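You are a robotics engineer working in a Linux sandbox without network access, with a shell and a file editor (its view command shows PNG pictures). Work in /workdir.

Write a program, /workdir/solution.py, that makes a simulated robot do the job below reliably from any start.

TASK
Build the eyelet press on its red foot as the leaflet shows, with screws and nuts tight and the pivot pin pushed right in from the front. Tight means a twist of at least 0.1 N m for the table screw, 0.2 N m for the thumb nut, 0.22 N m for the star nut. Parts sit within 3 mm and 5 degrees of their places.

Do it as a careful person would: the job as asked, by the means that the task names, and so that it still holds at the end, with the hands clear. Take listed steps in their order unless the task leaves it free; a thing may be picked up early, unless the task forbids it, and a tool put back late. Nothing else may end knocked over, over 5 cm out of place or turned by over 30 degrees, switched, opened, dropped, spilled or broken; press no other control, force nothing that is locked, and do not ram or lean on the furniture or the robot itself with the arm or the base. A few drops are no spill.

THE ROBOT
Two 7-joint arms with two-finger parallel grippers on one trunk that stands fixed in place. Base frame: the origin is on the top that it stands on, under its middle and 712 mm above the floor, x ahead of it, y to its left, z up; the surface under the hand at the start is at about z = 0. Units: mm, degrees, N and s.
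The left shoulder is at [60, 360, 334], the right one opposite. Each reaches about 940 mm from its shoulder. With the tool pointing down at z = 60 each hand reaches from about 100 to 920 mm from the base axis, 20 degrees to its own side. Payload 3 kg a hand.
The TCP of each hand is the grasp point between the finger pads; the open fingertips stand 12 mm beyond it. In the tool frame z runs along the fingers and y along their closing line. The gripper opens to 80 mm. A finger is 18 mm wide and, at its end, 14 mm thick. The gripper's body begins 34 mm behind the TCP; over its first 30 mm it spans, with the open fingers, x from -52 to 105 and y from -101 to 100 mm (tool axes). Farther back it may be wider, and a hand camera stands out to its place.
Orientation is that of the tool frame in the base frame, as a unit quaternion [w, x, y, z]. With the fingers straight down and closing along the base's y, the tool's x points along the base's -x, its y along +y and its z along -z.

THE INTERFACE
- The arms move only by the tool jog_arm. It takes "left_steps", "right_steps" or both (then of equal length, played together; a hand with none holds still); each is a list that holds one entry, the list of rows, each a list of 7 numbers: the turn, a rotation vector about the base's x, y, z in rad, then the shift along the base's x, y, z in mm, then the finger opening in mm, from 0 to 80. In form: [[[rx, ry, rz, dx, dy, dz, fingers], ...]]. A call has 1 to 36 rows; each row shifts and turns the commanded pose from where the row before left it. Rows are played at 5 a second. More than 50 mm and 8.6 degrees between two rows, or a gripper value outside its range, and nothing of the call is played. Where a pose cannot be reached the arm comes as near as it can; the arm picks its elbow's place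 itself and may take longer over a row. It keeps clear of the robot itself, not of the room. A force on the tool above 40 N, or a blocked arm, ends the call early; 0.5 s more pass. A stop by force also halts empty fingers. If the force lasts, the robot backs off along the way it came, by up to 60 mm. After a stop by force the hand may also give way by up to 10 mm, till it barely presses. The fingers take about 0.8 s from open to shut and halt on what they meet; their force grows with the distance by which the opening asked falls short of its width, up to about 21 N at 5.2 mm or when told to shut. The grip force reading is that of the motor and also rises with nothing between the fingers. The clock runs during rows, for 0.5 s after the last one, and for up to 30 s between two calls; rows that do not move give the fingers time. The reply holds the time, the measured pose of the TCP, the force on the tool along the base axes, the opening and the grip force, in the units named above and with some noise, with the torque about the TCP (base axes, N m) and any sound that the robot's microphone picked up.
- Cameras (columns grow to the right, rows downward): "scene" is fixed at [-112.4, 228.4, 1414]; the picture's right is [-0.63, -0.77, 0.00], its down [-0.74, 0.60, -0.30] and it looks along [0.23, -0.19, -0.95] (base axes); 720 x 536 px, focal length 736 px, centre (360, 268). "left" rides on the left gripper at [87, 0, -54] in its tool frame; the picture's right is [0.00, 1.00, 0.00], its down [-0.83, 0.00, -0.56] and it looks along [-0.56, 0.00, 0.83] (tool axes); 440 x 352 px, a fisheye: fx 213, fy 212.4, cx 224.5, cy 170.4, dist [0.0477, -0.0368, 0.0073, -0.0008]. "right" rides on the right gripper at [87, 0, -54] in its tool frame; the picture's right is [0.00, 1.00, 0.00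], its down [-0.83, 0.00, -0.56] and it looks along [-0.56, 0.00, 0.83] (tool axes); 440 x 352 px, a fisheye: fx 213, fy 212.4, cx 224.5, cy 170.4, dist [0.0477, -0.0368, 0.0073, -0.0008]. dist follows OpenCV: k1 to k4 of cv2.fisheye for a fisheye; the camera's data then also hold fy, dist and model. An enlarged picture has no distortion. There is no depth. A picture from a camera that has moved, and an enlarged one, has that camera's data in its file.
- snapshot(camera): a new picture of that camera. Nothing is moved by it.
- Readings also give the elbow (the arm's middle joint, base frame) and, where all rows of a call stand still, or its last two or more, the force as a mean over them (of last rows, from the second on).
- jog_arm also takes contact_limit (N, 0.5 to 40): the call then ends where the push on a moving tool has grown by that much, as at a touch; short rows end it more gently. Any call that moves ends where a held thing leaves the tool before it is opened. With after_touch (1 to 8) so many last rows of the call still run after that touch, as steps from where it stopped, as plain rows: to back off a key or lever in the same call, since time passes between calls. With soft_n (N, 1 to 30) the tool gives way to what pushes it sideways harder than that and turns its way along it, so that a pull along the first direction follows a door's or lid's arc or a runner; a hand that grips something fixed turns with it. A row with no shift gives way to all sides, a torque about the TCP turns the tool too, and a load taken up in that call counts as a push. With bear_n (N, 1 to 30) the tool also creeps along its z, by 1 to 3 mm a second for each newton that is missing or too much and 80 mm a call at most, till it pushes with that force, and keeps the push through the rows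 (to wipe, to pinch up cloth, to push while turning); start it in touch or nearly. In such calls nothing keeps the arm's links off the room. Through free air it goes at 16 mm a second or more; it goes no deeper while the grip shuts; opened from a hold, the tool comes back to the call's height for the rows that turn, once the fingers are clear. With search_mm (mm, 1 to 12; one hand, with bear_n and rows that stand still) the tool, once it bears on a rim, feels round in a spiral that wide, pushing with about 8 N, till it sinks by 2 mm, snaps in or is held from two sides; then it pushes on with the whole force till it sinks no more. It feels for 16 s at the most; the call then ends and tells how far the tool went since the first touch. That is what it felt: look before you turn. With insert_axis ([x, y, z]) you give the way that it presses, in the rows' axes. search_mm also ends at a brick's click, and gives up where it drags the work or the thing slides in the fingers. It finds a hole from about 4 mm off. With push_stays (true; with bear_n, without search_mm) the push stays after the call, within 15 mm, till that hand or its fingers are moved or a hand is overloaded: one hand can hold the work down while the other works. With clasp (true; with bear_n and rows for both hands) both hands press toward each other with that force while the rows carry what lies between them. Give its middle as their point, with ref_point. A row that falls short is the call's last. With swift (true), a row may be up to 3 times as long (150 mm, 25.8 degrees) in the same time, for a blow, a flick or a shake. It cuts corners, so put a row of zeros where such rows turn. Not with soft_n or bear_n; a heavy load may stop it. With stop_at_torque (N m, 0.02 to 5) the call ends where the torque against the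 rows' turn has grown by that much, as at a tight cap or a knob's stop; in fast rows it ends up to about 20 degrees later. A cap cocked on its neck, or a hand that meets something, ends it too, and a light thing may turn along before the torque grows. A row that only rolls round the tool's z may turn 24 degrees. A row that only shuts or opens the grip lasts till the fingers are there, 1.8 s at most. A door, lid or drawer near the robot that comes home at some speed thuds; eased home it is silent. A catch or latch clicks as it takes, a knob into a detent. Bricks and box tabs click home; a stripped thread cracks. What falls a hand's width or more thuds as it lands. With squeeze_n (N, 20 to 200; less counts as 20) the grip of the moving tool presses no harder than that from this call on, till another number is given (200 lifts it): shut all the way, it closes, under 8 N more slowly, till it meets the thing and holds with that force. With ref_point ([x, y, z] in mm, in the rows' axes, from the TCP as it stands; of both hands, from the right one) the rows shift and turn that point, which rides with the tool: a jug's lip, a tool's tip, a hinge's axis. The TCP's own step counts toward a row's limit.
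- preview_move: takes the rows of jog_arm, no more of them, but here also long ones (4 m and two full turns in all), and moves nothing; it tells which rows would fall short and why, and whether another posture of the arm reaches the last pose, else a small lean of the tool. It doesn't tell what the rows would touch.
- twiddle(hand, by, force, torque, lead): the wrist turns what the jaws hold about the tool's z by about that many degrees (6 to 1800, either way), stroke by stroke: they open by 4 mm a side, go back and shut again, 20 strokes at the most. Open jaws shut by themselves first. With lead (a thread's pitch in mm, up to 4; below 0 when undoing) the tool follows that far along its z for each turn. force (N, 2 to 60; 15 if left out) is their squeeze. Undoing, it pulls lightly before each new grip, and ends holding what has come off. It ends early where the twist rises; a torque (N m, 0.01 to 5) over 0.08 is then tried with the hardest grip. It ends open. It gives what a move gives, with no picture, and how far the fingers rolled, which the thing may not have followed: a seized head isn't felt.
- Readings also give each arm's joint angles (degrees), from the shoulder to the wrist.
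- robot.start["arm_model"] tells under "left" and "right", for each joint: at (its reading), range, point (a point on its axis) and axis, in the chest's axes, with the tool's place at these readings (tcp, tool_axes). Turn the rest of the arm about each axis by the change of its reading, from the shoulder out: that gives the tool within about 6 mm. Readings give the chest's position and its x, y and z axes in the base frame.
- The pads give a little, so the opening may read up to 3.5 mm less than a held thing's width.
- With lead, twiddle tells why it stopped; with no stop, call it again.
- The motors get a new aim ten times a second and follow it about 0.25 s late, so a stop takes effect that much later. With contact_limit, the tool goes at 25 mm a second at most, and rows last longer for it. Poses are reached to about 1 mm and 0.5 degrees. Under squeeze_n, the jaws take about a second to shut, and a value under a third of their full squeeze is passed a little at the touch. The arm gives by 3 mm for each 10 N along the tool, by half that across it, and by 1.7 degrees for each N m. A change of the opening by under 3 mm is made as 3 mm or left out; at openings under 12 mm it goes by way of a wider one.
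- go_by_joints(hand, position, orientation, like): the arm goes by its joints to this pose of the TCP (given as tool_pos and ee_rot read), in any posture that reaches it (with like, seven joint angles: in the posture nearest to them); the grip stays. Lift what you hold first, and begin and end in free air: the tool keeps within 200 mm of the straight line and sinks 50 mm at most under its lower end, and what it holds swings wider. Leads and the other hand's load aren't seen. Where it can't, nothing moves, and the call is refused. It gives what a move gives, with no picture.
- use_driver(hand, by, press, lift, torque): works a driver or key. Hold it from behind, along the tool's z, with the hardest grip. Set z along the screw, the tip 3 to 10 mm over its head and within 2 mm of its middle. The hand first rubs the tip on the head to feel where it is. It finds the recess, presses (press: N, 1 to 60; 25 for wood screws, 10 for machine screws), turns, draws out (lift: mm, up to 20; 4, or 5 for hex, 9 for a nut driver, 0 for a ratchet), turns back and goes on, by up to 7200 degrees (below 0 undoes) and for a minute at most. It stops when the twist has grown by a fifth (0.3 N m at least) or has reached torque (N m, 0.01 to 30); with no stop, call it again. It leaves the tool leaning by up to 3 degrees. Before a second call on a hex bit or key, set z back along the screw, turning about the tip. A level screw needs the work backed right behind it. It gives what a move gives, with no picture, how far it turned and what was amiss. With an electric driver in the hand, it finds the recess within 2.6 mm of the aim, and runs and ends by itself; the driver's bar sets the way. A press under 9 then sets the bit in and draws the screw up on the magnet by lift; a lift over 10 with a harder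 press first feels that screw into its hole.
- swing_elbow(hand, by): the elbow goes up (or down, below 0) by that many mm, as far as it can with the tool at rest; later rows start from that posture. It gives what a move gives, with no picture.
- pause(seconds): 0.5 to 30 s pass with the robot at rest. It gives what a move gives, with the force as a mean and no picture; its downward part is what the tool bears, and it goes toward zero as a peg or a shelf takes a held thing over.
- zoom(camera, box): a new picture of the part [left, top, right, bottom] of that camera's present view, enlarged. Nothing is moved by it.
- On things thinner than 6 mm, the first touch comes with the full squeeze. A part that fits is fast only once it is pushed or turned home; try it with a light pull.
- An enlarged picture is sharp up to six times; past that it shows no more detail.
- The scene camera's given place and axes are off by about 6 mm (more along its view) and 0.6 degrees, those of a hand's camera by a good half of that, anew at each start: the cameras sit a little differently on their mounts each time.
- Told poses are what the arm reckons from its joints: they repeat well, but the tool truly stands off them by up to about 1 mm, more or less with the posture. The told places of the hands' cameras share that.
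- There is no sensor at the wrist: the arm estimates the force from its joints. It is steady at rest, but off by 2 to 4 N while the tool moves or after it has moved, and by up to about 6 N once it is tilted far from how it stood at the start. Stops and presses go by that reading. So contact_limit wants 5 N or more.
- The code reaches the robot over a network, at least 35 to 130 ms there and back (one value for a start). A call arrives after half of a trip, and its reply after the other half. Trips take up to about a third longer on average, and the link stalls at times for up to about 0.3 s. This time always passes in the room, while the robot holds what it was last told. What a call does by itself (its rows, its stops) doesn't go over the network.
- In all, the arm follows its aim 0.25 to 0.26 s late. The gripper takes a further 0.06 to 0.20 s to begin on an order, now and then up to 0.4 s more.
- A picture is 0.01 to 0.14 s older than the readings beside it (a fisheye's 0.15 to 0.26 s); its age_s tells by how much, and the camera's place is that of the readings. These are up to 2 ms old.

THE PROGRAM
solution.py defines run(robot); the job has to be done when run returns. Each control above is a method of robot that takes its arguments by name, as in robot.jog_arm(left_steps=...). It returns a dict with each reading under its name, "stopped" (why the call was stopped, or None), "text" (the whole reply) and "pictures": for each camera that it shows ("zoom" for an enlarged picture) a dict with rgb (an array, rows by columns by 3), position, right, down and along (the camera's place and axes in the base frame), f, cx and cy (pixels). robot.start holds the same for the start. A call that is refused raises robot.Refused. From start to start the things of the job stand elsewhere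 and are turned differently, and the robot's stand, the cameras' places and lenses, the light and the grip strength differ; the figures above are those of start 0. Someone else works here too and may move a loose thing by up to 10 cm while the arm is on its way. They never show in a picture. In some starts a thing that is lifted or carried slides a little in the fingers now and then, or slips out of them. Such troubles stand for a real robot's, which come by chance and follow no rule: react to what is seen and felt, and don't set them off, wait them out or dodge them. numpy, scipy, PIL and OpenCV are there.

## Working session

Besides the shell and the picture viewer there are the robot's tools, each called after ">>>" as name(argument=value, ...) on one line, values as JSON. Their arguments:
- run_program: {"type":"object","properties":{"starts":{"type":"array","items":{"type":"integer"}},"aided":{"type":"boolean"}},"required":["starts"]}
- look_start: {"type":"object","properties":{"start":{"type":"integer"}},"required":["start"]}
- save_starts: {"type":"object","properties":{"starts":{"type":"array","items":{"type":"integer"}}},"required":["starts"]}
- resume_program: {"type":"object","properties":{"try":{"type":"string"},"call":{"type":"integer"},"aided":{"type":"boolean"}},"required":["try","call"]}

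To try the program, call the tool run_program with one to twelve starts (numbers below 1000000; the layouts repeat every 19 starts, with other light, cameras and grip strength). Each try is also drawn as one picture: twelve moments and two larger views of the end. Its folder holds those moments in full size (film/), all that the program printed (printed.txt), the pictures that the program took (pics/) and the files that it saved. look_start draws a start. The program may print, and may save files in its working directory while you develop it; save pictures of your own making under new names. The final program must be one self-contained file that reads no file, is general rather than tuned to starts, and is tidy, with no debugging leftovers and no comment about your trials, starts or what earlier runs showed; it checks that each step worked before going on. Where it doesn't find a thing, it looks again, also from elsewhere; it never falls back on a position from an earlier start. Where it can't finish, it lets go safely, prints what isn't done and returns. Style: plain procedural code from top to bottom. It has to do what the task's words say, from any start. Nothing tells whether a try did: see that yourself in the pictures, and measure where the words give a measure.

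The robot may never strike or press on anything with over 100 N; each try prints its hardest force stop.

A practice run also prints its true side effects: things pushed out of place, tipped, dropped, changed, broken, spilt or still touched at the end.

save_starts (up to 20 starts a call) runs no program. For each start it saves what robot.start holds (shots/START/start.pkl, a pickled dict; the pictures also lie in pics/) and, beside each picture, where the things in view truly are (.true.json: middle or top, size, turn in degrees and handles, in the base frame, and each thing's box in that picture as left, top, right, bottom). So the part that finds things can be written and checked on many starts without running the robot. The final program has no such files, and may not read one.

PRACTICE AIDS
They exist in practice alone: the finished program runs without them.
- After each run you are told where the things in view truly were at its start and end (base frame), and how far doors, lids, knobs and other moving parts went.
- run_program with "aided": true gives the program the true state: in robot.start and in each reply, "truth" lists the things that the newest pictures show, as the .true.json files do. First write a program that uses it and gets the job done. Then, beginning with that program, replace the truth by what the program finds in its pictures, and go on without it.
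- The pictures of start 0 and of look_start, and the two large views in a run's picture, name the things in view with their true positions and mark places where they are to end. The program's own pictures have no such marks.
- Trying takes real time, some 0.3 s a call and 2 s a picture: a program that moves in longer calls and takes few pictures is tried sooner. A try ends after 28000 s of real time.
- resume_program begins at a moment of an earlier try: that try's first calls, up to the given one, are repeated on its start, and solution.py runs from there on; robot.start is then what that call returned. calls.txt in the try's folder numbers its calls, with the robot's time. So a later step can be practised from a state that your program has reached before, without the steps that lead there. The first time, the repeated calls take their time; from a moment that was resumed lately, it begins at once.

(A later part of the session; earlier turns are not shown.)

>>> run_program(starts=[0])

```text
start 0: the program ran to its end; ended at 7 s after 13 calls; force stops 0; side effects: none; picture: runs/003_start0/film.png
truly, at the start (base frame, mm): press table middle [210.0, 265.0, 4.0], turned 10.0 degrees; eyelet anvil middle [362.0, -200.0, 17.0], turned 131.0 degrees; edge guide middle [218.0, 109.0, 9.0], turned 87.0 degrees; spacer tube middle [340.0, 147.0, 30.0], turned 178.0 degrees; press arm middle [91.0, 177.0, 39.0], turned 126.0 degrees; clamp collar middle [397.0, 121.0, 4.0], turned -113.0 degrees; return spring middle [450.0, 143.0, 13.0], turned 111.0 degrees; press ram middle [413.0, -403.0, 52.0], turned -84.0 degrees; press lever middle [306.0, -518.0, 11.0], turned 23.0 degrees; pivot pin middle [317.0, -410.0, 20.0], turned -84.0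 degrees; table screw middle [399.0, -258.0, 19.0], turned -84.0 degrees; table screw middle [403.0, -301.0, 19.0], turned -84.0 degrees; thumb nut middle [187.0, -267.0, 8.0], turned -87.0 degrees; star nut middle [186.0, -352.0, 8.0], turned -65.0 degrees; desk fan plug middle [685.0, 130.0, 160.0], turned -90.0 degrees; desk fan vanes middle [414.0, 344.0, 265.0], turned to 0.0 degrees (shut 0.0, open 180.0)
truly, at the end (base frame, mm): press table middle [210.0, 265.0, 4.0], turned 10.0 degrees; eyelet anvil middle [362.0, -200.0, 17.0], turned 131.0 degrees; edge guide middle [218.0, 109.0, 9.0], turned 87.0 degrees; spacer tube middle [340.0, 147.0, 30.0], turned 178.0 degrees; press arm middle [91.0, 177.0, 39.0], turned 126.0 degrees; clamp collar middle [397.0, 121.0, 4.0], turned -113.0 degrees; return spring middle [450.0, 143.0, 13.0], turned 111.0 degrees; press ram middle [413.0, -403.0, 52.0], turned -84.0 degrees; press lever middle [306.0, -518.0, 11.0], turned 23.0 degrees; pivot pin middle [317.0, -410.0, 20.0], turned -84.0 degrees; table screw middle [399.0, -258.0, 19.0], turned -84.0 degrees; table screw middle [403.0, -301.0, 19.0], turned -84.0 degrees; thumb nut middle [187.0, -267.0, 8.0], turned -87.0 degrees; star nut middle [186.0, -352.0, 8.0], turned -65.0 degrees; desk fan plug middle [685.0, 130.0, 160.0], turned -90.0 degrees; cross screwdriver middle [202.0, -129.0, 15.0], turned -94.0 degrees
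truly, parts that move: desk fan vanes turns from 0 (shut) to 180 (open) degrees: 0 at the start, 0 to 0 on the way, 0 at the end
, 2.e-04]), 'down': array([ 0.8306, -0.0018,  0.5569]), 'along': array([ 0.5569, -0.0009, -0.8306]), 'f': 934.1, 'cx': 545.9, 'cy': -131.9, 'age_s': 0.211}
go right [330, -90, 200] 1 real 0.7 [] 5.2 [330.6, -90.6, 199.4] [0.001, 0.0, 1.0, 0.001] None
clock: 5.2
left_tool_pos: [607.3, 185.1, 308.5]
left_ee_rot: [0.0, 0.0, 1.0, 0.0]
left_ft_force: [0.5, 0.3, -0.3]
left_ft_torque: [-0.03, 0.07, 0.12]
left_width: 79.9
left_grip_force: 0.1
left_joint angles: [13.5, 5.8, 4.4, 114.8, -0.5, 59.4, 18.1]
left_elbow: [169.0, 327.1, 640.1]
right_tool_pos: [330.6, -90.6, 199.4]
right_ee_rot: [0.001, 0.0, 1.0, 0.001]
right_ft_force: [-0.2, 1.1, 0.3]
right_ft_torque: [-0.08, -0.19, 0.28]
right_width: 0.0
right_grip_force: 15.8
right_joint angles: [16.8, -17.8, 30.2, 157.9, 14.3, 38.3, 34.5]
right_elbow: [21.0, -328.8, 657.0]
right joints allow a turn about the tool's z of: [120.0, -260.0]
chest position: [-0.1, -0.1, 333.9]
chest axes: [[1.0, 0.0, 0.0], [0.0, 1.0, 0.0], [0.0, 0.0, 1.0]]
clock: 6.8
left_tool_pos: [607.3, 185.1, 308.5]
left_ee_rot: [0.0, 0.0, 1.0, 0.0]
left_ft_force: [0.5, 0.1, -0.4]
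left_mean force: [0.45, 0.21, -0.35]
left_ft_torque: [-0.01, 0.08, 0.11]
left_width: 79.9
left_grip_force: 0.0
left_joint angles: [13.5, 5.8, 4.4, 114.8, -0.5, 59.4, 18.1]
left_elbow: [169.0, 327.1, 640.1]
right_tool_pos: [330.6, -90.6, 199.4]
right_ee_rot: [0.001, 0.0, 1.0, 0.001]
right_ft_force: [-0.1, 1.0, 0.6]
right_mean force: [-0.18, 1.11, 0.63]
right_ft_torque: [-0.06, -0.2, 0.26]
right_width: 0.0
right_grip_force: 15.2
right_joint angles: [16.8, -17.8, 30.2, 157.9, 14.3, 38.3, 34.5]
right_elbow: [21.0, -328.8, 657.0]
chest position: [-0.1, -0.1, 333.9]
chest axes: [[1.0, 0.0, 0.0], [0.0, 1.0, 0.0], [0.0, 0.0, 1.0]]
{'stopped': None, 'text': "right hand would fall short: row 1, 2, 3 (row 1: the arm would meet the robot's body; short by 19.0 mm and 0.0 degrees; no clear posture reaches the last pose from here)", 'right hand would fall short': "row 1, 2, 3 (row 1: the arm would meet the robot's body; short by 19.0 mm and 0.0 degrees; no clear posture reaches the last pose from here)", 'pictures': {}}
{'stopped': None, 'text': "right hand would fall short: row 3 (row 3: the arm would meet the robot's body; short by 0.0 mm and 75.0 degrees; another posture of the arm reaches the last pose)", 'right hand would fall short': "row 3 (row 3: the arm would meet the robot's body; short by 0.0 mm and 75.0 degrees; another posture of the arm reaches the last pose)", 'pictures': {}}
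```

```bash
cd /workdir; d=$(ls -d runs/* | tail -1); echo $d; cat $d/printed.txt; ls $d/pics; cat $d/calls.txt
```

```text
runs/003_start0
go right [450, -300, 350] 4 real 0.8 [] 1.4 [449.0, -300.1, 350.1] [0.002, -0.001, 1.0, -0.001] None
clock: 1.4
left_tool_pos: [607.3, 185.1, 308.4]
left_ee_rot: [0.0, 0.0, 1.0, 0.0]
left_ft_force: [0.4, 0.3, -0.5]
left_ft_torque: [-0.04, 0.08, 0.13]
left_width: 79.9
left_grip_force: 0.0
left_joint angles: [13.5, 5.8, 4.3, 114.8, -0.5, 59.4, 18.1]
left_elbow: [169.0, 327.1, 640.1]
right_tool_pos: [449.0, -300.1, 350.1]
right_ee_rot: [0.002, -0.001, 1.0, -0.001]
right_ft_force: [-0.1, 0.3, -0.2]
right_ft_torque: [-0.05, 0.05, 0.18]
right_width: 79.9
right_grip_force: 0.0
right_joint angles: [2.3, -28.3, 5.9, 144.2, 3.0, 63.8, 6.1]
right_elbow: [-18.1, -355.0, 651.0]
right joints allow a turn about the tool's z of: [160.0, -270.0]
chest position: [-0.1, -0.1, 333.9]
chest axes: [[1.0, 0.0, 0.0], [0.0, 1.0, 0.0], [0.0, 0.0, 1.0]]
dict_keys(['stopped', 'text', 'clock', 'left_tool_pos', 'left_ee_rot', 'left_ft_force', 'left_ft_torque', 'left_width', 'left_grip_force', 'left_joint angles', 'left_elbow', 'right_tool_pos', 'right_ee_rot', 'right_ft_force', 'right_ft_torque', 'right_width', 'right_grip_force', 'right_joint angles', 'right_elbow', "right joints allow a turn about the tool's z of", 'chest position', 'chest axes', 'pictures'])
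go right [330, -90, 200] 8 real 1.2 [] 3.5 [329.9, -89.3, 200.2] [-0.003, 0.001, 1.0, -0.001] None
0.4639558792114258 taken dict_keys(['stopped', 'text', 'taken', 'pictures'])
0.3319435119628906 [0, 0, 440, 352] 0.48 times; it has an f, cx and cy of its own (440, 440, 3) {'position': array([244.5, -89.8, 252.9]), 'right': array([ 2.5e-03,  1.0e+00, -8.0e-04]), 'down': array([ 0.8304, -0.0016,  0.5572]), 'along': array([ 0.5572, -0.0019, -0.8304]), 'f': 102.6, 'cx': 219.8, 'cy': 219.8, 'age_s': 0.194}
0.3424689769744873 [110, 30, 330, 206] 1.55 times; it has an f, cx and cy of its own (440, 440, 3) {'position': array([244.6, -89.9, 253. ]), 'right': array([ 2.3e-03,  1.0e+00, -2.0e-04]), 'down': array([ 0.8305, -0.0018,  0.5571]), 'along': array([ 0.5571, -0.0014, -0.8305]), 'f': 330.2, 'cx': 230.9, 'cy': 331.3, 'age_s': 0.217}
0.3193659782409668 [150, 200, 300, 320] 2.36 times; it has an f, cx and cy of its own (440, 440, 3) {'position': array([244.6, -89.9, 253. ]), 'right': array([2.1e-03, 1.0e+00, 1.0e-04]), 'down': array([ 0.8306, -0.0018,  0.557 ]), 'along': array([ 0.557 , -0.0011, -0.8306]), 'f': 503.0, 'cx': 218.3, 'cy': -35.8, 'age_s': 0.207}
0.2997119426727295 [120, 200, 200, 280] 4.39 times; it has an f, cx and cy of its own (440, 440, 3) {'position': array([244.6, -90. , 253. ]), 'right': array([2.e-03, 1.e+00, 2.e-04]), 'down': array([ 0.8306, -0.0018,  0.5569]), 'along': array([ 0.5569, -0.0009, -0.8306]), 'f': 934.1, 'cx': 545.9, 'cy': -131.9, 'age_s': 0.211}
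go right [330, -90, 200] 1 real 0.7 [] 5.2 [330.6, -90.6, 199.4] [0.001, 0.0, 1.0, 0.001] None
clock: 5.2
left_tool_pos: [607.3, 185.1, 308.5]
left_ee_rot: [0.0, 0.0, 1.0, 0.0]
left_ft_force: [0.5, 0.3, -0.3]
left_ft_torque: [-0.03, 0.07, 0.12]
left_width: 79.9
left_grip_force: 0.1
left_joint angles: [13.5, 5.8, 4.4, 114.8, -0.5, 59.4, 18.1]
left_elbow: [169.0, 327.1, 640.1]
right_tool_pos: [330.6, -90.6, 199.4]
right_ee_rot: [0.001, 0.0, 1.0, 0.001]
right_ft_force: [-0.2, 1.1, 0.3]
right_ft_torque: [-0.08, -0.19, 0.28]
right_width: 0.0
right_grip_force: 15.8
right_joint angles: [16.8, -17.8, 30.2, 157.9, 14.3, 38.3, 34.5]
right_elbow: [21.0, -328.8, 657.0]
right joints allow a turn about the tool's z of: [120.0, -260.0]
chest position: [-0.1, -0.1, 333.9]
chest axes: [[1.0, 0.0, 0.0], [0.0, 1.0, 0.0], [0.0, 0.0, 1.0]]
clock: 6.8
left_tool_pos: [607.3, 185.1, 308.5]
left_ee_rot: [0.0, 0.0, 1.0, 0.0]
left_ft_force: [0.5, 0.1, -0.4]
left_mean force: [0.45, 0.21, -0.35]
left_ft_torque: [-0.01, 0.08, 0.11]
left_width: 79.9
left_grip_force: 0.0
left_joint angles: [13.5, 5.8, 4.4, 114.8, -0.5, 59.4, 18.1]
left_elbow: [169.0, 327.1, 640.1]
right_tool_pos: [330.6, -90.6, 199.4]
right_ee_rot: [0.001, 0.0, 1.0, 0.001]
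right_ft_force: [-0.1, 1.0, 0.6]
right_mean force: [-0.18, 1.11, 0.63]
right_ft_torque: [-0.06, -0.2, 0.26]
right_width: 0.0
right_grip_force: 15.2
right_joint angles: [16.8, -17.8, 30.2, 157.9, 14.3, 38.3, 34.5]
right_elbow: [21.0, -328.8, 657.0]
chest position: [-0.1, -0.1, 333.9]
chest axes: [[1.0, 0.0, 0.0], [0.0, 1.0, 0.0], [0.0, 0.0, 1.0]]
{'stopped': None, 'text': "right hand would fall short: row 1, 2, 3 (row 1: the arm would meet the robot's body; short by 19.0 mm and 0.0 degrees; no clear posture reaches the last pose from here)", 'right hand would fall short': "row 1, 2, 3 (row 1: the arm would meet the robot's body; short by 19.0 mm and 0.0 degrees; no clear posture reaches the last pose from here)", 'pictures': {}}
{'stopped': None, 'text': "right hand would fall short: row 3 (row 3: the arm would meet the robot's body; short by 0.0 mm and 75.0 degrees; another posture of the arm reaches the last pose)", 'right hand would fall short': "row 3 (row 3: the arm would meet the robot's body; short by 0.0 mm and 75.0 degrees; another posture of the arm reaches the last pose)", 'pictures': {}}
000_left.json
000_left.png
000_right.json
000_right.png
000_scene.json
000_scene.png
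003_right.json
003_right.png
004_zoom.json
004_zoom.png
005_zoom.json
005_zoom.png
006_zoom.json
006_zoom.png
007_zoom.json
007_zoom.png
011_zoom.json
011_zoom.png
014_scene.json
014_scene.png
1 1.4 s jog_arm
2 3.5 s jog_arm
3 3.6 s snapshot
4 3.7 s zoom
5 3.8 s zoom
6 3.9 s zoom
7 4.0 s zoom
8 5.2 s jog_arm
9 6.8 s pause
10 6.9 s zoom
11 7.0 s preview_move
12 7.1 s preview_move
13 7.1 s snapshot
```

```bash
cd /workdir; cat > mont.py <<'EOF'
import sys
from PIL import Image
out=sys.argv[1]; cols=int(sys.argv[2]); fs=sys.argv[3:]
ims=[Image.open(f).convert('RGB') for f in fs]
w=max(i.width for i in ims);h=max(i.height for i in ims)
W=Image.new('RGB',(w*cols,h*((len(ims)+cols-1)//cols)))
for j,i in enumerate(ims): W.paste(i,(w*(j%cols),h*(j//cols)))
W.save(out)
EOF
d=runs/003_start0/pics; python3 mont.py tmp/a.png 3 $d/003_right.png $d/004_zoom.png $d/005_zoom.png $d/006_zoom.png $d/007_zoom.png $d/011_zoom.png
```

```text
(no output)
```

View /workdir/tmp/a.png

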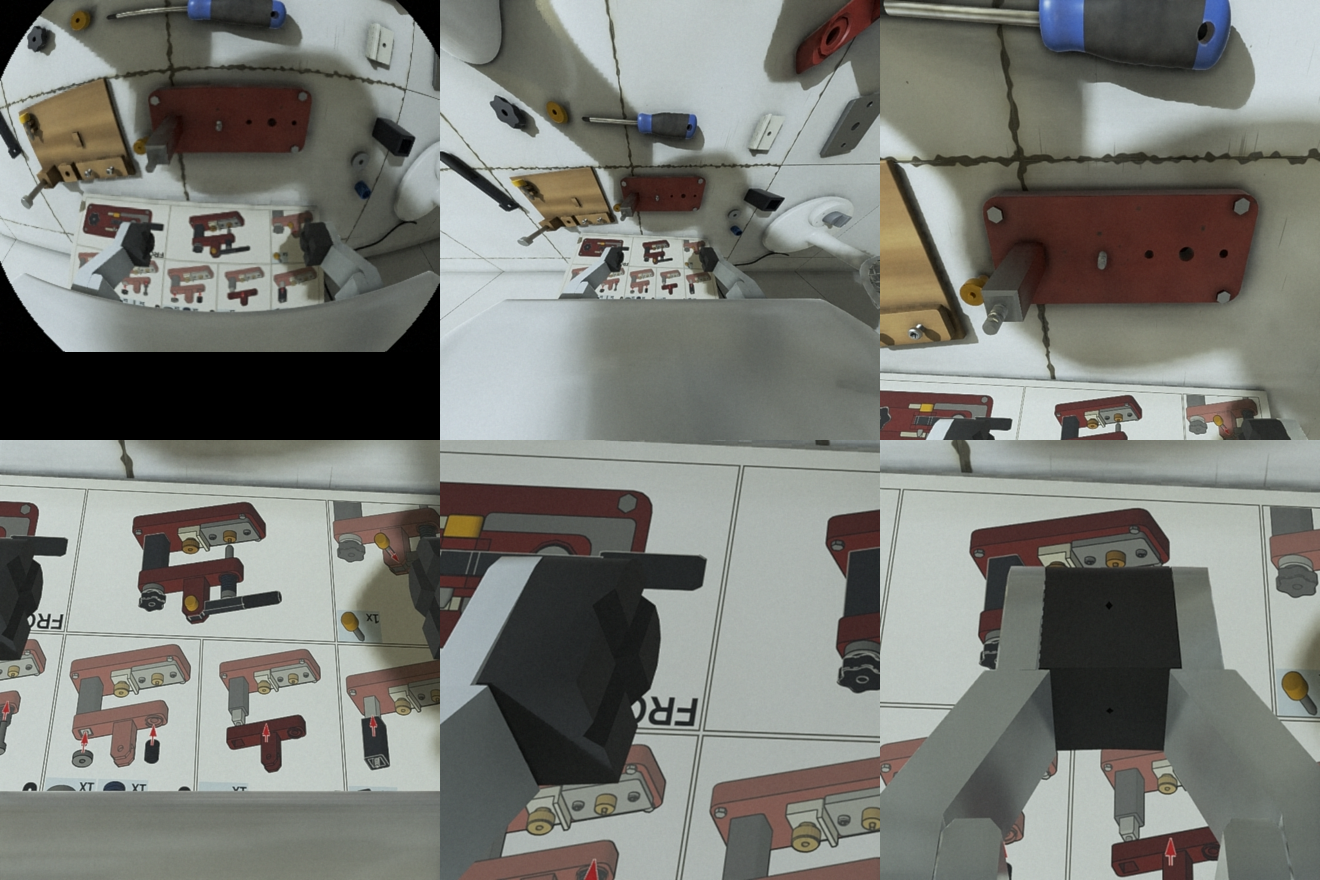

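View /workdir/runs/003_start0/pics/014_scene.png

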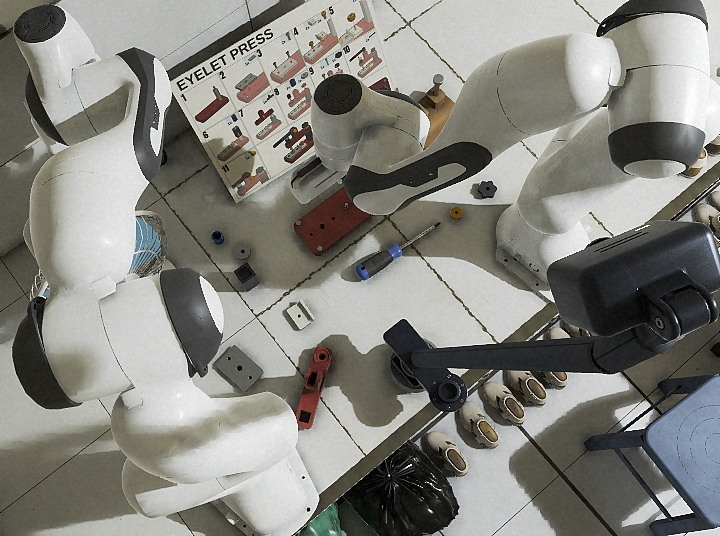

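```bash
cd /workdir; mkdir -p dev; cat > dev/xlib.py <<'EOF'
import numpy as np, pickle, time, cv2
from scipy.spatial.transform import Rotation as Rot
np.set_printoptions(precision=2,suppress=True,linewidth=150)
def quatR(q): return Rot.from_quat([q[1],q[2],q[3],q[0]]).as_matrix()
def rz(a): return Rot.from_euler('z',a,degrees=True).as_matrix()
def ry(a): return Rot.from_euler('y',a,degrees=True).as_matrix()
def rx(a): return Rot.from_euler('x',a,degrees=True).as_matrix()
def down(yaw,tilt=0,roll=0): return rz(yaw)@ry(tilt)@rx(roll)@np.diag([-1.,1,-1])
S={}
SHOTS=[]
def init(robot):
    S['robot']=robot; S.update({k:v for k,v in robot.start.items()}); S['w']={'left':80,'right':80}
def call(name,**kw):
    r=getattr(S['robot'],name)(**kw)
    S.update({k:v for k,v in r.items()}); return r
def pos(h): return np.array(S[h+'_tool_pos'])
def rot(h): return quatR(S[h+'_ee_rot'])
def jog(h,rows,**kw):
    return call('jog_arm',**{h+'_steps':[[[float(x) for x in r] for r in rows]]},**kw)
def go(h,p,R=None,w=None,step=40,settle=3,**kw):
    if w is not None: S['w'][h]=w
    w=S['w'][h]
    p0=pos(h);R0=rot(h)
    if R is None: R=R0
    rv=Rot.from_matrix(R@R0.T).as_rotvec();d=np.array(p)-p0
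    n=int(max(1,np.ceil(np.linalg.norm(d)/step),np.ceil(np.degrees(np.linalg.norm(rv))/8)))
    rows=[[*(rv/n),*(d/n),w]]*n+[[0]*6+[w]]*settle
    for i in range(0,len(rows),36):
        r=jog(h,rows[i:i+36],**kw)
        if r['stopped']: break
    e=np.linalg.norm(pos(h)-p)
    if e>2 or r['stopped']: print('go',h,np.array(p),'->',pos(h),r['stopped'],[k for k in r if 'short' in k and print(r[k])])
    return r
def fish(cam,X):
    A=np.array([cam['right'],cam['down'],cam['along']]);q=(np.atleast_2d(X)-cam['position'])@A.T
    r=np.hypot(q[:,0],q[:,1])+1e-9;t=np.arctan2(r,q[:,2]);k=cam['dist']
    td=t*(1+k[0]*t**2+k[1]*t**4+k[2]*t**6+k[3]*t**8)
    return np.c_[cam['f']*td*q[:,0]/r+cam['cx'],cam['fy']*td*q[:,1]/r+cam['cy']]
def shot(h,X,rad,tag=''):
    cam=dict(S['robot'].start['pictures'][h]) if 'cam0' not in S else dict(S['cam0'][h])
    if h=='scene':
        A=np.array([cam['right'],cam['down'],cam['along']]);q=A@(np.array(X)-cam['position'])
        c=q[:2]/q[2]*cam['f']+[cam['cx'],cam['cy']];s=rad*cam['f']/q[2]
    else:
        R=rot(h);cam['position']=pos(h)+R@[87,0,-54]
        cam['right']=R@[0,1,0];cam['down']=R@[-.829,0,-.559];cam['along']=R@[-.559,0,.829]
        c=fish(cam,X)[0];s=rad*cam['f']/np.linalg.norm(np.array(X)-cam['position'])
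    box=[float(c[0]-s),float(c[1]-s),float(c[0]+s),float(c[1]+s)]
    try: r=S['robot'].zoom(camera=h,box=box)
    except S['robot'].Refused as e: print('refused',box,e); return
    p=dict(r['pictures']['zoom']);p['tag']=tag;p['hand']=h
    if h!='scene': p['tp']=pos(h);p['tR']=rot(h);p['w']=S[h+'_width'];p['q']=S[h+'_joint angles']
    SHOTS.append(p);return p
def dump(n='shots.pkl'): pickle.dump(SHOTS,open(n,'wb'))
EOF
cat > dev/e1.py <<'EOF'
def run(robot):
    init(robot);h='right'
    go(h,[450,-300,350],down(0));print(pos(h),S['right_ee_rot'])
    for i in range(2):
        call('pause',seconds=0.5);print('pause',pos(h),S['right_ee_rot'])
    for d in [[0,0,0],[.2,0,0],[.2,0,0],[.2,0,0],[.2,0,0],[0,.3,0],[0,.3,0],[0,-.3,0],[0,0,.3],[0,0,-.3],[-5,0,0],[5,0,0],[0,0,-20],[0,0,20],[0,0,0],[0,0,0]]:
        jog(h,[[0,0,0,*d,80]]+[[0]*6+[80]]*2);print(d,pos(h),S['right_ee_rot'],S['right_ft_force'],S['clock'])
    go(h,[380,-100,350],down(0))
    go(h,[380,0,400],down(0,0,80));print(pos(h))
    shot('scene',pos(h)+[0,-60,0],150)
    go(h,[380,0,400],down(0,0,80)@rz(90));print(pos(h))
    shot('scene',pos(h)+[0,-60,0],150)
    go(h,[380,0,400],down(0,0,80)@rz(90),w=0);print(pos(h))
    shot('scene',pos(h)+[0,-40,0],80)
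    go(h,[380,0,400],down(0,0,80),w=30);print(pos(h))
    shot('scene',pos(h)+[0,-40,0],80)
    go(h,[380,-60,400],down(0),w=30);print(pos(h))
    go('left',[500,185,500],down(0));
    go('left',[380,230,480],down(-90,-56));print(pos('left'))
    shot('left',pos(h)+[0,0,70],150)
    shot('left',pos(h)+[0,0,30],80)
    go(h,[380,-60,400],down(90),w=30);print(pos(h))
    shot('left',pos(h)+[0,0,70],150)
    shot('left',pos(h)+[0,0,30],80)
    go(h,[380,-60,400],down(-90),w=80);print(pos(h))
    shot('left',pos(h)+[0,0,70],150)
    shot('left',pos(h)+[0,0,150],250)
    dump()
EOF
cat dev/xlib.py dev/e1.py > solution.py
```

```text
(no output)
```

>>> run_program(starts=[0])

```text
start 0: the program ran to its end; ended at 57 s after 39 calls; force stops 0; side effects: none; picture: runs/004_start0/film.png
truly, at the start (base frame, mm): press table middle [210.0, 265.0, 4.0], turned 10.0 degrees; eyelet anvil middle [362.0, -200.0, 17.0], turned 131.0 degrees; edge guide middle [218.0, 109.0, 9.0], turned 87.0 degrees; spacer tube middle [340.0, 147.0, 30.0], turned 178.0 degrees; press arm middle [91.0, 177.0, 39.0], turned 126.0 degrees; clamp collar middle [397.0, 121.0, 4.0], turned -113.0 degrees; return spring middle [450.0, 143.0, 13.0], turned 111.0 degrees; press ram middle [413.0, -403.0, 52.0], turned -84.0 degrees; press lever middle [306.0, -518.0, 11.0], turned 23.0 degrees; pivot pin middle [317.0, -410.0, 20.0], turned -84.0 degrees; table screw middle [399.0, -258.0, 19.0], turned -84.0 degrees; table screw middle [403.0, -301.0, 19.0], turned -84.0 degrees; thumb nut middle [187.0, -267.0, 8.0], turned -87.0 degrees; star nut middle [186.0, -352.0, 8.0], turned -65.0 degrees; desk fan plug middle [685.0, 130.0, 160.0], turned -90.0 degrees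; desk fan vanes middle [414.0, 344.0, 265.0], turned to 0.0 degrees (shut 0.0, open 180.0)
truly, at the end (base frame, mm): press table middle [210.0, 265.0, 4.0], turned 10.0 degrees; eyelet anvil middle [362.0, -200.0, 17.0], turned 131.0 degrees; edge guide middle [218.0, 109.0, 9.0], turned 87.0 degrees; spacer tube middle [340.0, 147.0, 30.0], turned 178.0 degrees; press arm middle [91.0, 177.0, 39.0], turned 126.0 degrees; clamp collar middle [397.0, 121.0, 4.0], turned -113.0 degrees; return spring middle [450.0, 143.0, 13.0], turned 111.0 degrees; press ram middle [413.0, -403.0, 52.0], turned -84.0 degrees; press lever middle [306.0, -518.0, 11.0], turned 23.0 degrees; pivot pin middle [317.0, -410.0, 20.0], turned -84.0 degrees; table screw middle [399.0, -258.0, 19.0], turned -84.0 degrees; thumb nut middle [187.0, -267.0, 8.0], turned -87.0 degrees; star nut middle [186.0, -352.0, 8.0], turned -65.0 degrees; desk fan vanes middle [414.0, 344.0, 265.0], turned to 0.0 degrees (shut 0.0, open 180.0); leaflet middle [571.0, -147.0, 133.0], turned -94.0 degrees; desk fan middle [455.0, 351.0, 200.0], turned -80.0 degrees
truly, parts that move: desk fan vanes turns from 0 (shut) to 180 (open) degrees: 0 at the start, 0 to 0 on the way, 0 at the end
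[ 449.4 -300.4  350.3] [0.0, -0.001, 1.0, 0.0]
pause [ 449.5 -300.4  350.2] [0.0, -0.001, 1.0, 0.0]
pause [ 449.5 -300.4  350.3] [0.0, -0.001, 1.0, 0.0]
[0, 0, 0] [ 449.5 -300.4  350.3] [0.0, -0.001, 1.0, 0.0] [-0.2, 0.3, -0.4] 5.3
[0.2, 0, 0] [ 449.5 -300.4  350.3] [0.0, -0.001, 1.0, 0.0] [-0.4, 0.2, -0.2] 6.5
[0.2, 0, 0] [ 449.5 -300.4  350.3] [0.0, -0.001, 1.0, 0.0] [-0.1, 0.4, -0.2] 7.7
[0.2, 0, 0] [ 449.5 -300.4  350.3] [0.0, -0.001, 1.0, 0.0] [0.0, 0.2, -0.4] 8.9
[0.2, 0, 0] [ 450.7 -300.4  350.1] [0.0, -0.001, 1.0, 0.0] [-1.2, 0.1, -0.2] 10.1
[0, 0.3, 0] [ 450.7 -300.4  350.1] [0.0, -0.001, 1.0, 0.0] [-1.2, 0.0, -0.3] 11.2
[0, 0.3, 0] [ 450.7 -300.4  350.1] [0.0, -0.001, 1.0, 0.0] [-1.3, 0.2, -0.1] 12.4
[0, -0.3, 0] [ 450.7 -300.4  350.1] [0.0, -0.001, 1.0, 0.0] [-1.3, 0.3, -0.1] 13.6
[0, 0, 0.3] [ 450.7 -300.4  350.1] [0.0, -0.001, 1.0, 0.0] [-1.1, 0.0, -0.1] 14.8
[0, 0, -0.3] [ 450.7 -300.4  350.1] [0.0, -0.001, 1.0, 0.0] [-1.2, 0.0, -0.1] 16.0
[-5, 0, 0] [ 445.9 -300.   350.2] [0.0, -0.001, 1.0, 0.0] [-0.1, 0.5, 0.4] 17.1
[5, 0, 0] [ 450.5 -299.8  350. ] [0.0, -0.001, 1.0, 0.0] [-2.7, 0.9, 0.2] 18.3
[0, 0, -20] [ 450.7 -299.7  330.7] [0.0, -0.001, 1.0, 0.0] [-0.5, 0.3, 0.9] 19.5
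[0, 0, 20] [ 450.5 -299.8  350.5] [0.0, -0.001, 1.0, 0.0] [0.1, 0.5, -0.9] 20.7
[0, 0, 0] [ 450.5 -299.8  350.4] [0.0, -0.001, 1.0, 0.0] [-0.1, 0.6, -0.8] 21.9
[0, 0, 0] [ 450.5 -299.8  350.4] [0.0, -0.001, 1.0, 0.0] [-0.2, 0.4, -0.8] 23.0
[380.2  -0.2 400.5]
[379.8   0.2 400.1]
[380.5  -0.4 400.2]
[380.4  -0.4 400.2]
[380.  -60.1 400.2]
[380.3 230.2 480. ]
[380.3 -60.1 400.1]
[380.3 -60.1 399.8]
refused [91.39554730652122, 97.59243046113312, 357.9392017958074, 364.1360849504193] 364.1360849504193 is not a number from 0 to 352
```

```bash
cd /workdir; d=runs/004_start0; ls $d $d/pics | tr '\n' ' '; python3 mont.py tmp/a.png 2 $(ls $d/pics/*zoom.png | head -4);  python3 mont.py tmp/b.png 3 $(ls $d/pics/*zoom.png | tail -n +5)
```

```text
runs/004_start0: calls.txt film film.png pics printed.txt shots.pkl solution.py  runs/004_start0/pics: 000_left.json 000_left.png 000_right.json 000_right.png 000_scene.json 000_scene.png 027_zoom.json 027_zoom.png 029_zoom.json 029_zoom.png 032_zoom.json 032_zoom.png 034_zoom.json 034_zoom.png 040_zoom.json 040_zoom.png 041_zoom.json 041_zoom.png 043_zoom.json 043_zoom.png 044_zoom.json 044_zoom.png 047_zoom.json 047_zoom.png 
```

View /workdir/tmp/a.png

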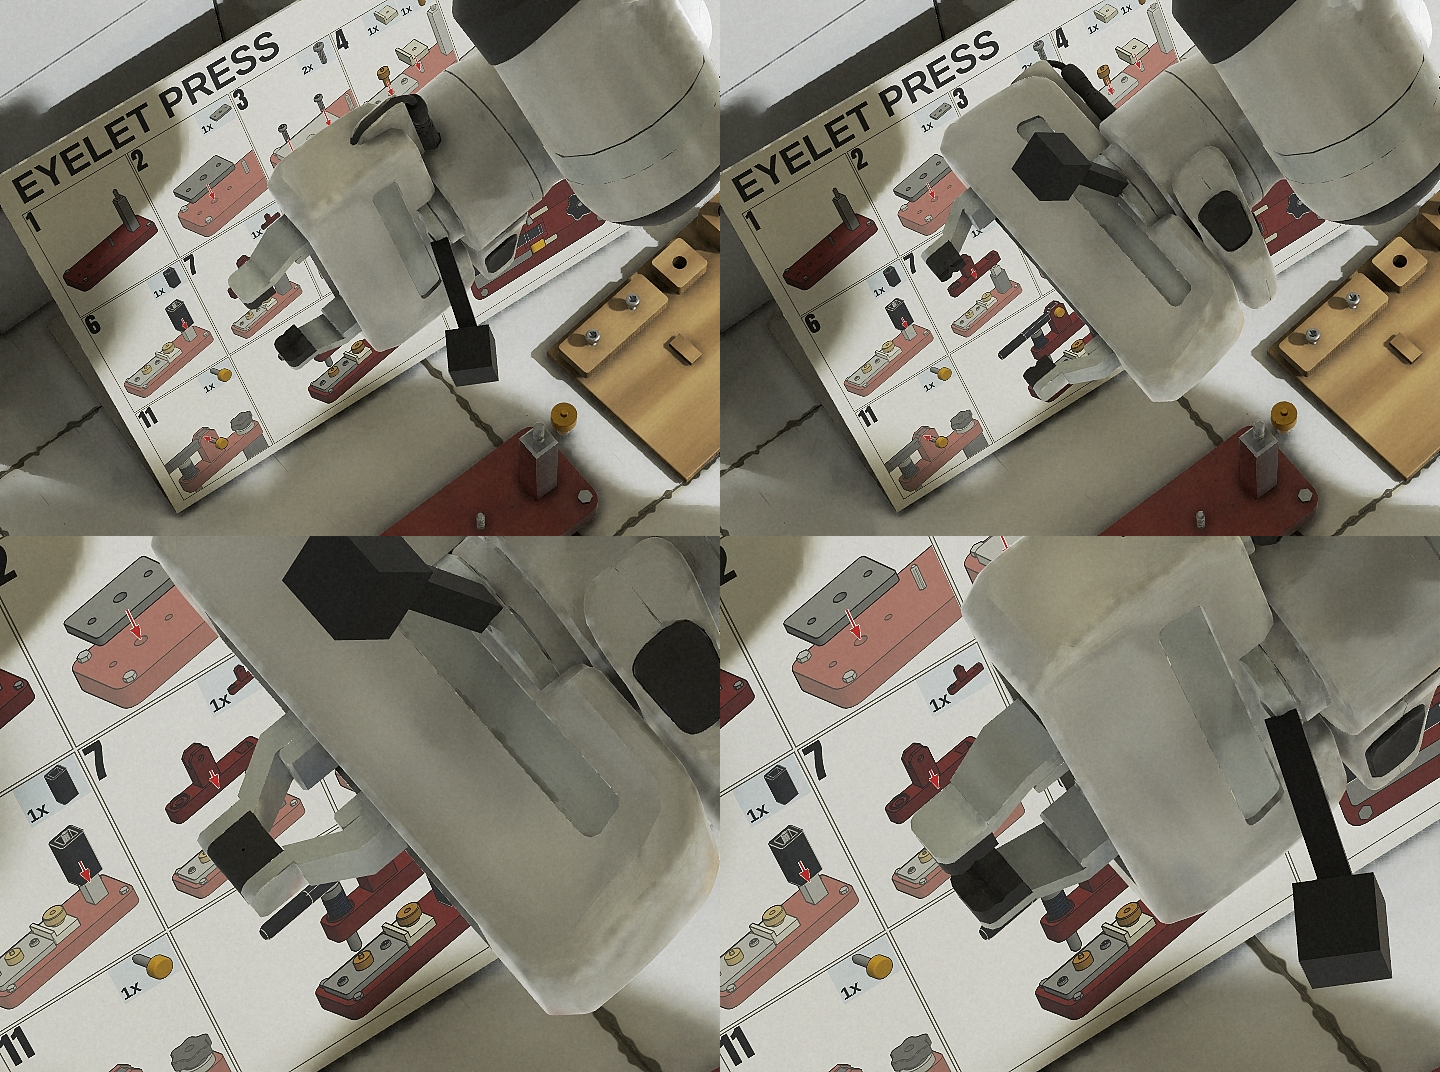

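View /workdir/tmp/b.png

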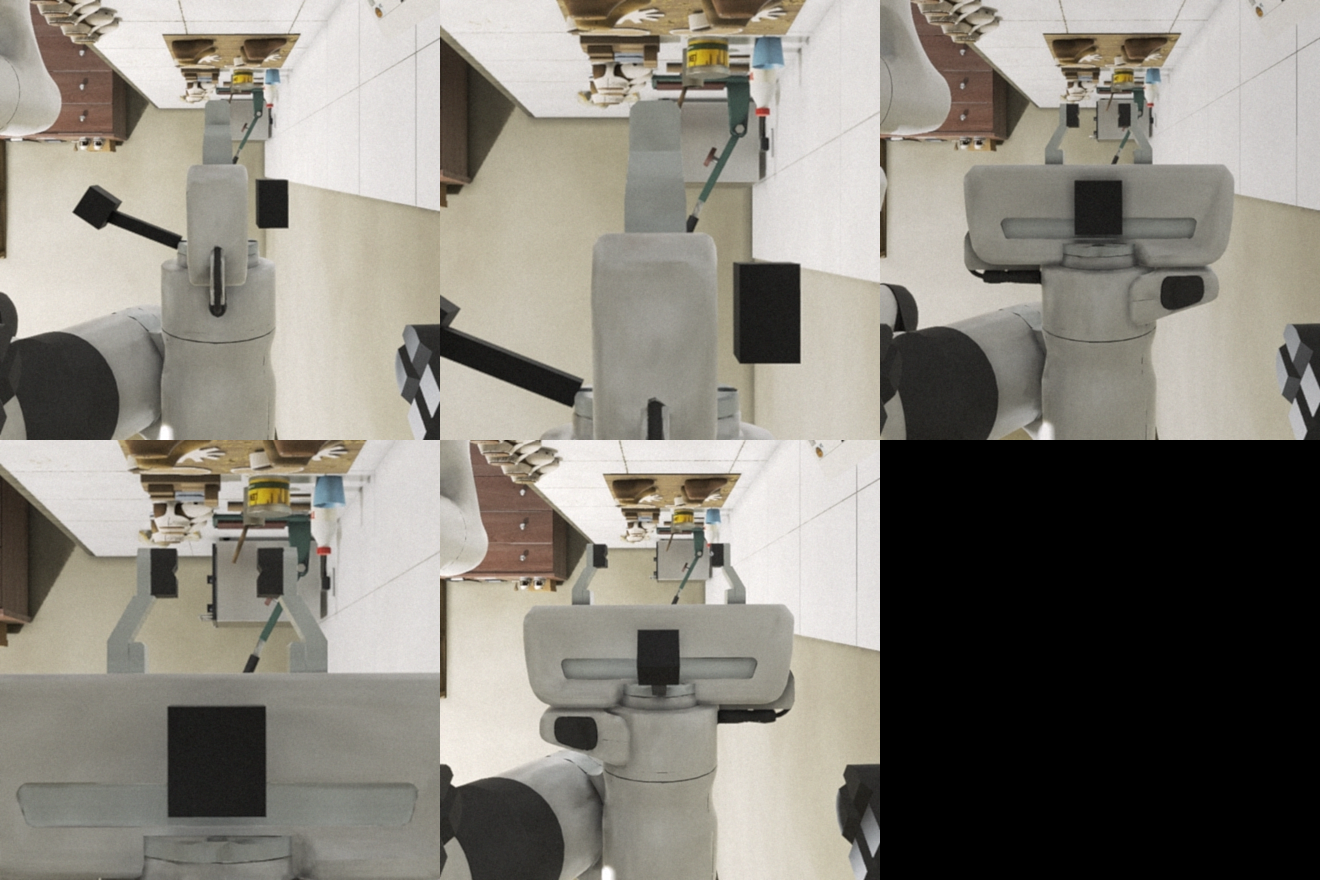

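```bash
cd /workdir; python3 - <<'EOF'
s=open('dev/xlib.py').read()
s=s.replace("    box=[float(c[0]-s),float(c[1]-s),float(c[0]+s),float(c[1]+s)]\n",
"""    W,H=(720,536) if h=='scene' else (440,352)
    if not(5<c[0]<W-5 and 5<c[1]<H-5): return
    if h!='scene' and c[1]>270: return
    box=[float(max(0,c[0]-s)),float(max(0,c[1]-s)),float(min(W,c[0]+s)),float(min(H,c[1]+s))]
""")
open('dev/xlib.py','w').write(s)
EOF
cat > dev/e2.py <<'EOF'
P={'table':([210,265,4],55),'anvil':([362,-200,17],25),'guide':([218,109,9],36),'tube':([340,147,30],45),'arm':([91,177,30],95),'collar':([397,121,4],24),'spring':([450,143,13],24),
'ram':([413,-403,52],55),'lever':([306,-518,11],80),'pin':([317,-410,20],35),'screw':([399,-258,19],20),'screw2':([403,-301,19],20),'thumb':([187,-267,8],22),'star':([186,-352,8],28),
'foot':([335,-65,20],125),'post':([340,-135,70],70),'tray':([350,-335,8],130),'driver':([202,-129,15],110),'leaflet':([571,-147,133],250)}
def look(h,p,R,names):
    go(h,p,R,settle=5)
    for n in names: shot(h,P[n][0],P[n][1],n)
def run(robot):
    init(robot);h='right'
    for n in P: shot('scene',P[n][0],max(60,P[n][1]),n)
    go(h,[450,-300,350],down(0))
    look(h,[330,-100,330],down(0),['leaflet','foot','tray'])
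    look(h,[370,-60,170],down(0),['foot','post','anvil','tube','collar','spring'])
    look(h,[350,0,170],down(-90),['foot','post','anvil'])
    look(h,[330,-120,190],down(60),['foot','post'])
    look(h,[240,-90,130],down(0),['foot','post','anvil','driver','screw'])
    look(h,[240,-270,110],down(0),['thumb','star','pin','screw','screw2','ram','anvil','tray'])
    look(h,[350,-330,170],down(0),['pin','screw','screw2','ram','anvil','tray'])
    look(h,[350,-340,150],down(-90),['pin','screw','screw2','ram','tray','lever'])
    look(h,[330,-470,130],down(-70),['lever','pin','ram'])
    look(h,[310,-560,110],down(20),['lever','pin','ram'])
    look(h,[330,-440,130],down(90),['pin','screw','screw2','ram','tray','star','thumb'])
    look(h,[380,-260,130],down(150),['star','thumb','pin','anvil','screw','screw2'])
    go(h,[450,-350,350],down(0))
    h='left'
    go(h,[560,150,450],down(0))
    go(h,[330,150,450],down(0))
    look(h,[330,130,160],down(0),['tube','collar','spring','foot'])
    look(h,[260,190,140],down(0),['tube','collar','spring','guide','table'])
    look(h,[240,170,150],down(-100),['guide','table','arm'])
    look(h,[240,180,150],down(-170),['guide','table','arm'])
    look(h,[180,200,170],down(-140),['guide','table','arm'])
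    look(h,[300,100,170],down(-60),['foot','post','guide'])
    dump()
EOF
cat dev/xlib.py dev/e2.py > solution.py
```

```text
(no output)
```

>>> run_program(starts=[0])

```text
start 0: the program ran to its end; ended at 63 s after 114 calls; force stops 0; side effects: none; picture: runs/005_start0/film.png
truly, at the start (base frame, mm): press table middle [210.0, 265.0, 4.0], turned 10.0 degrees; eyelet anvil middle [362.0, -200.0, 17.0], turned 131.0 degrees; edge guide middle [218.0, 109.0, 9.0], turned 87.0 degrees; spacer tube middle [340.0, 147.0, 30.0], turned 178.0 degrees; press arm middle [91.0, 177.0, 39.0], turned 126.0 degrees; clamp collar middle [397.0, 121.0, 4.0], turned -113.0 degrees; return spring middle [450.0, 143.0, 13.0], turned 111.0 degrees; press ram middle [413.0, -403.0, 52.0], turned -84.0 degrees; press lever middle [306.0, -518.0, 11.0], turned 23.0 degrees; pivot pin middle [317.0, -410.0, 20.0], turned -84.0 degrees; table screw middle [399.0, -258.0, 19.0], turned -84.0 degrees; table screw middle [403.0, -301.0, 19.0], turned -84.0 degrees; thumb nut middle [187.0, -267.0, 8.0], turned -87.0 degrees; star nut middle [186.0, -352.0, 8.0], turned -65.0 degrees; desk fan plug middle [685.0, 130.0, 160.0], turned -90.0 degrees; desk fan vanes middle [414.0, 344.0, 265.0], turned to 0.0 degrees (shut 0.0, open 180.0)
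truly, at the end (base frame, mm): press table middle [210.0, 265.0, 4.0], turned 10.0 degrees; eyelet anvil middle [362.0, -200.0, 17.0], turned 131.0 degrees; edge guide middle [218.0, 109.0, 9.0], turned 87.0 degrees; spacer tube middle [340.0, 147.0, 30.0], turned 178.0 degrees; press arm middle [91.0, 177.0, 39.0], turned 126.0 degrees; clamp collar middle [397.0, 121.0, 4.0], turned -113.0 degrees; return spring middle [450.0, 143.0, 13.0], turned 111.0 degrees; press ram middle [413.0, -403.0, 52.0], turned -84.0 degrees; press lever middle [306.0, -518.0, 11.0], turned 23.0 degrees; pivot pin middle [317.0, -410.0, 20.0], turned -84.0 degrees; table screw middle [399.0, -258.0, 19.0], turned -84.0 degrees; table screw middle [403.0, -301.0, 19.0], turned -84.0 degrees; thumb nut middle [187.0, -267.0, 8.0], turned -87.0 degrees; star nut middle [186.0, -352.0, 8.0], turned -65.0 degrees; parts holder middle [354.0, -336.0, 18.0], turned -84.0 degrees; cross screwdriver middle [202.0, -129.0, 15.0], turned -94.0 degrees
truly, parts that move: desk fan vanes turns from 0 (shut) to 180 (open) degrees: 0 at the start, 0 to 0 on the way, 0 at the end
go right [ 240 -270  110] -> [ 240.4 -174.4  120.8] None []
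go right [ 350 -330  170] -> [ 248.4 -183.3  123.8] None []
go right [ 350 -340  150] -> [ 262.5 -202.   125.9] None []
go right [ 330 -470  130] -> [ 265.2 -207.   125.7] None []
go right [ 310 -560  110] -> [ 266.7 -209.8  125.7] None []
go right [ 330 -440  130] -> [ 270.9 -217.4  126.1] None []
go right [ 380 -260  130] -> [ 304.  -229.8  127.6] None []
go right [ 450 -350  350] -> [ 303.9 -229.8  127.6] None []
go left [240 180 150] -> [241.6 178.4 149.5] None []
go left [180 200 170] -> [241.6 178.4 149.5] None []
```

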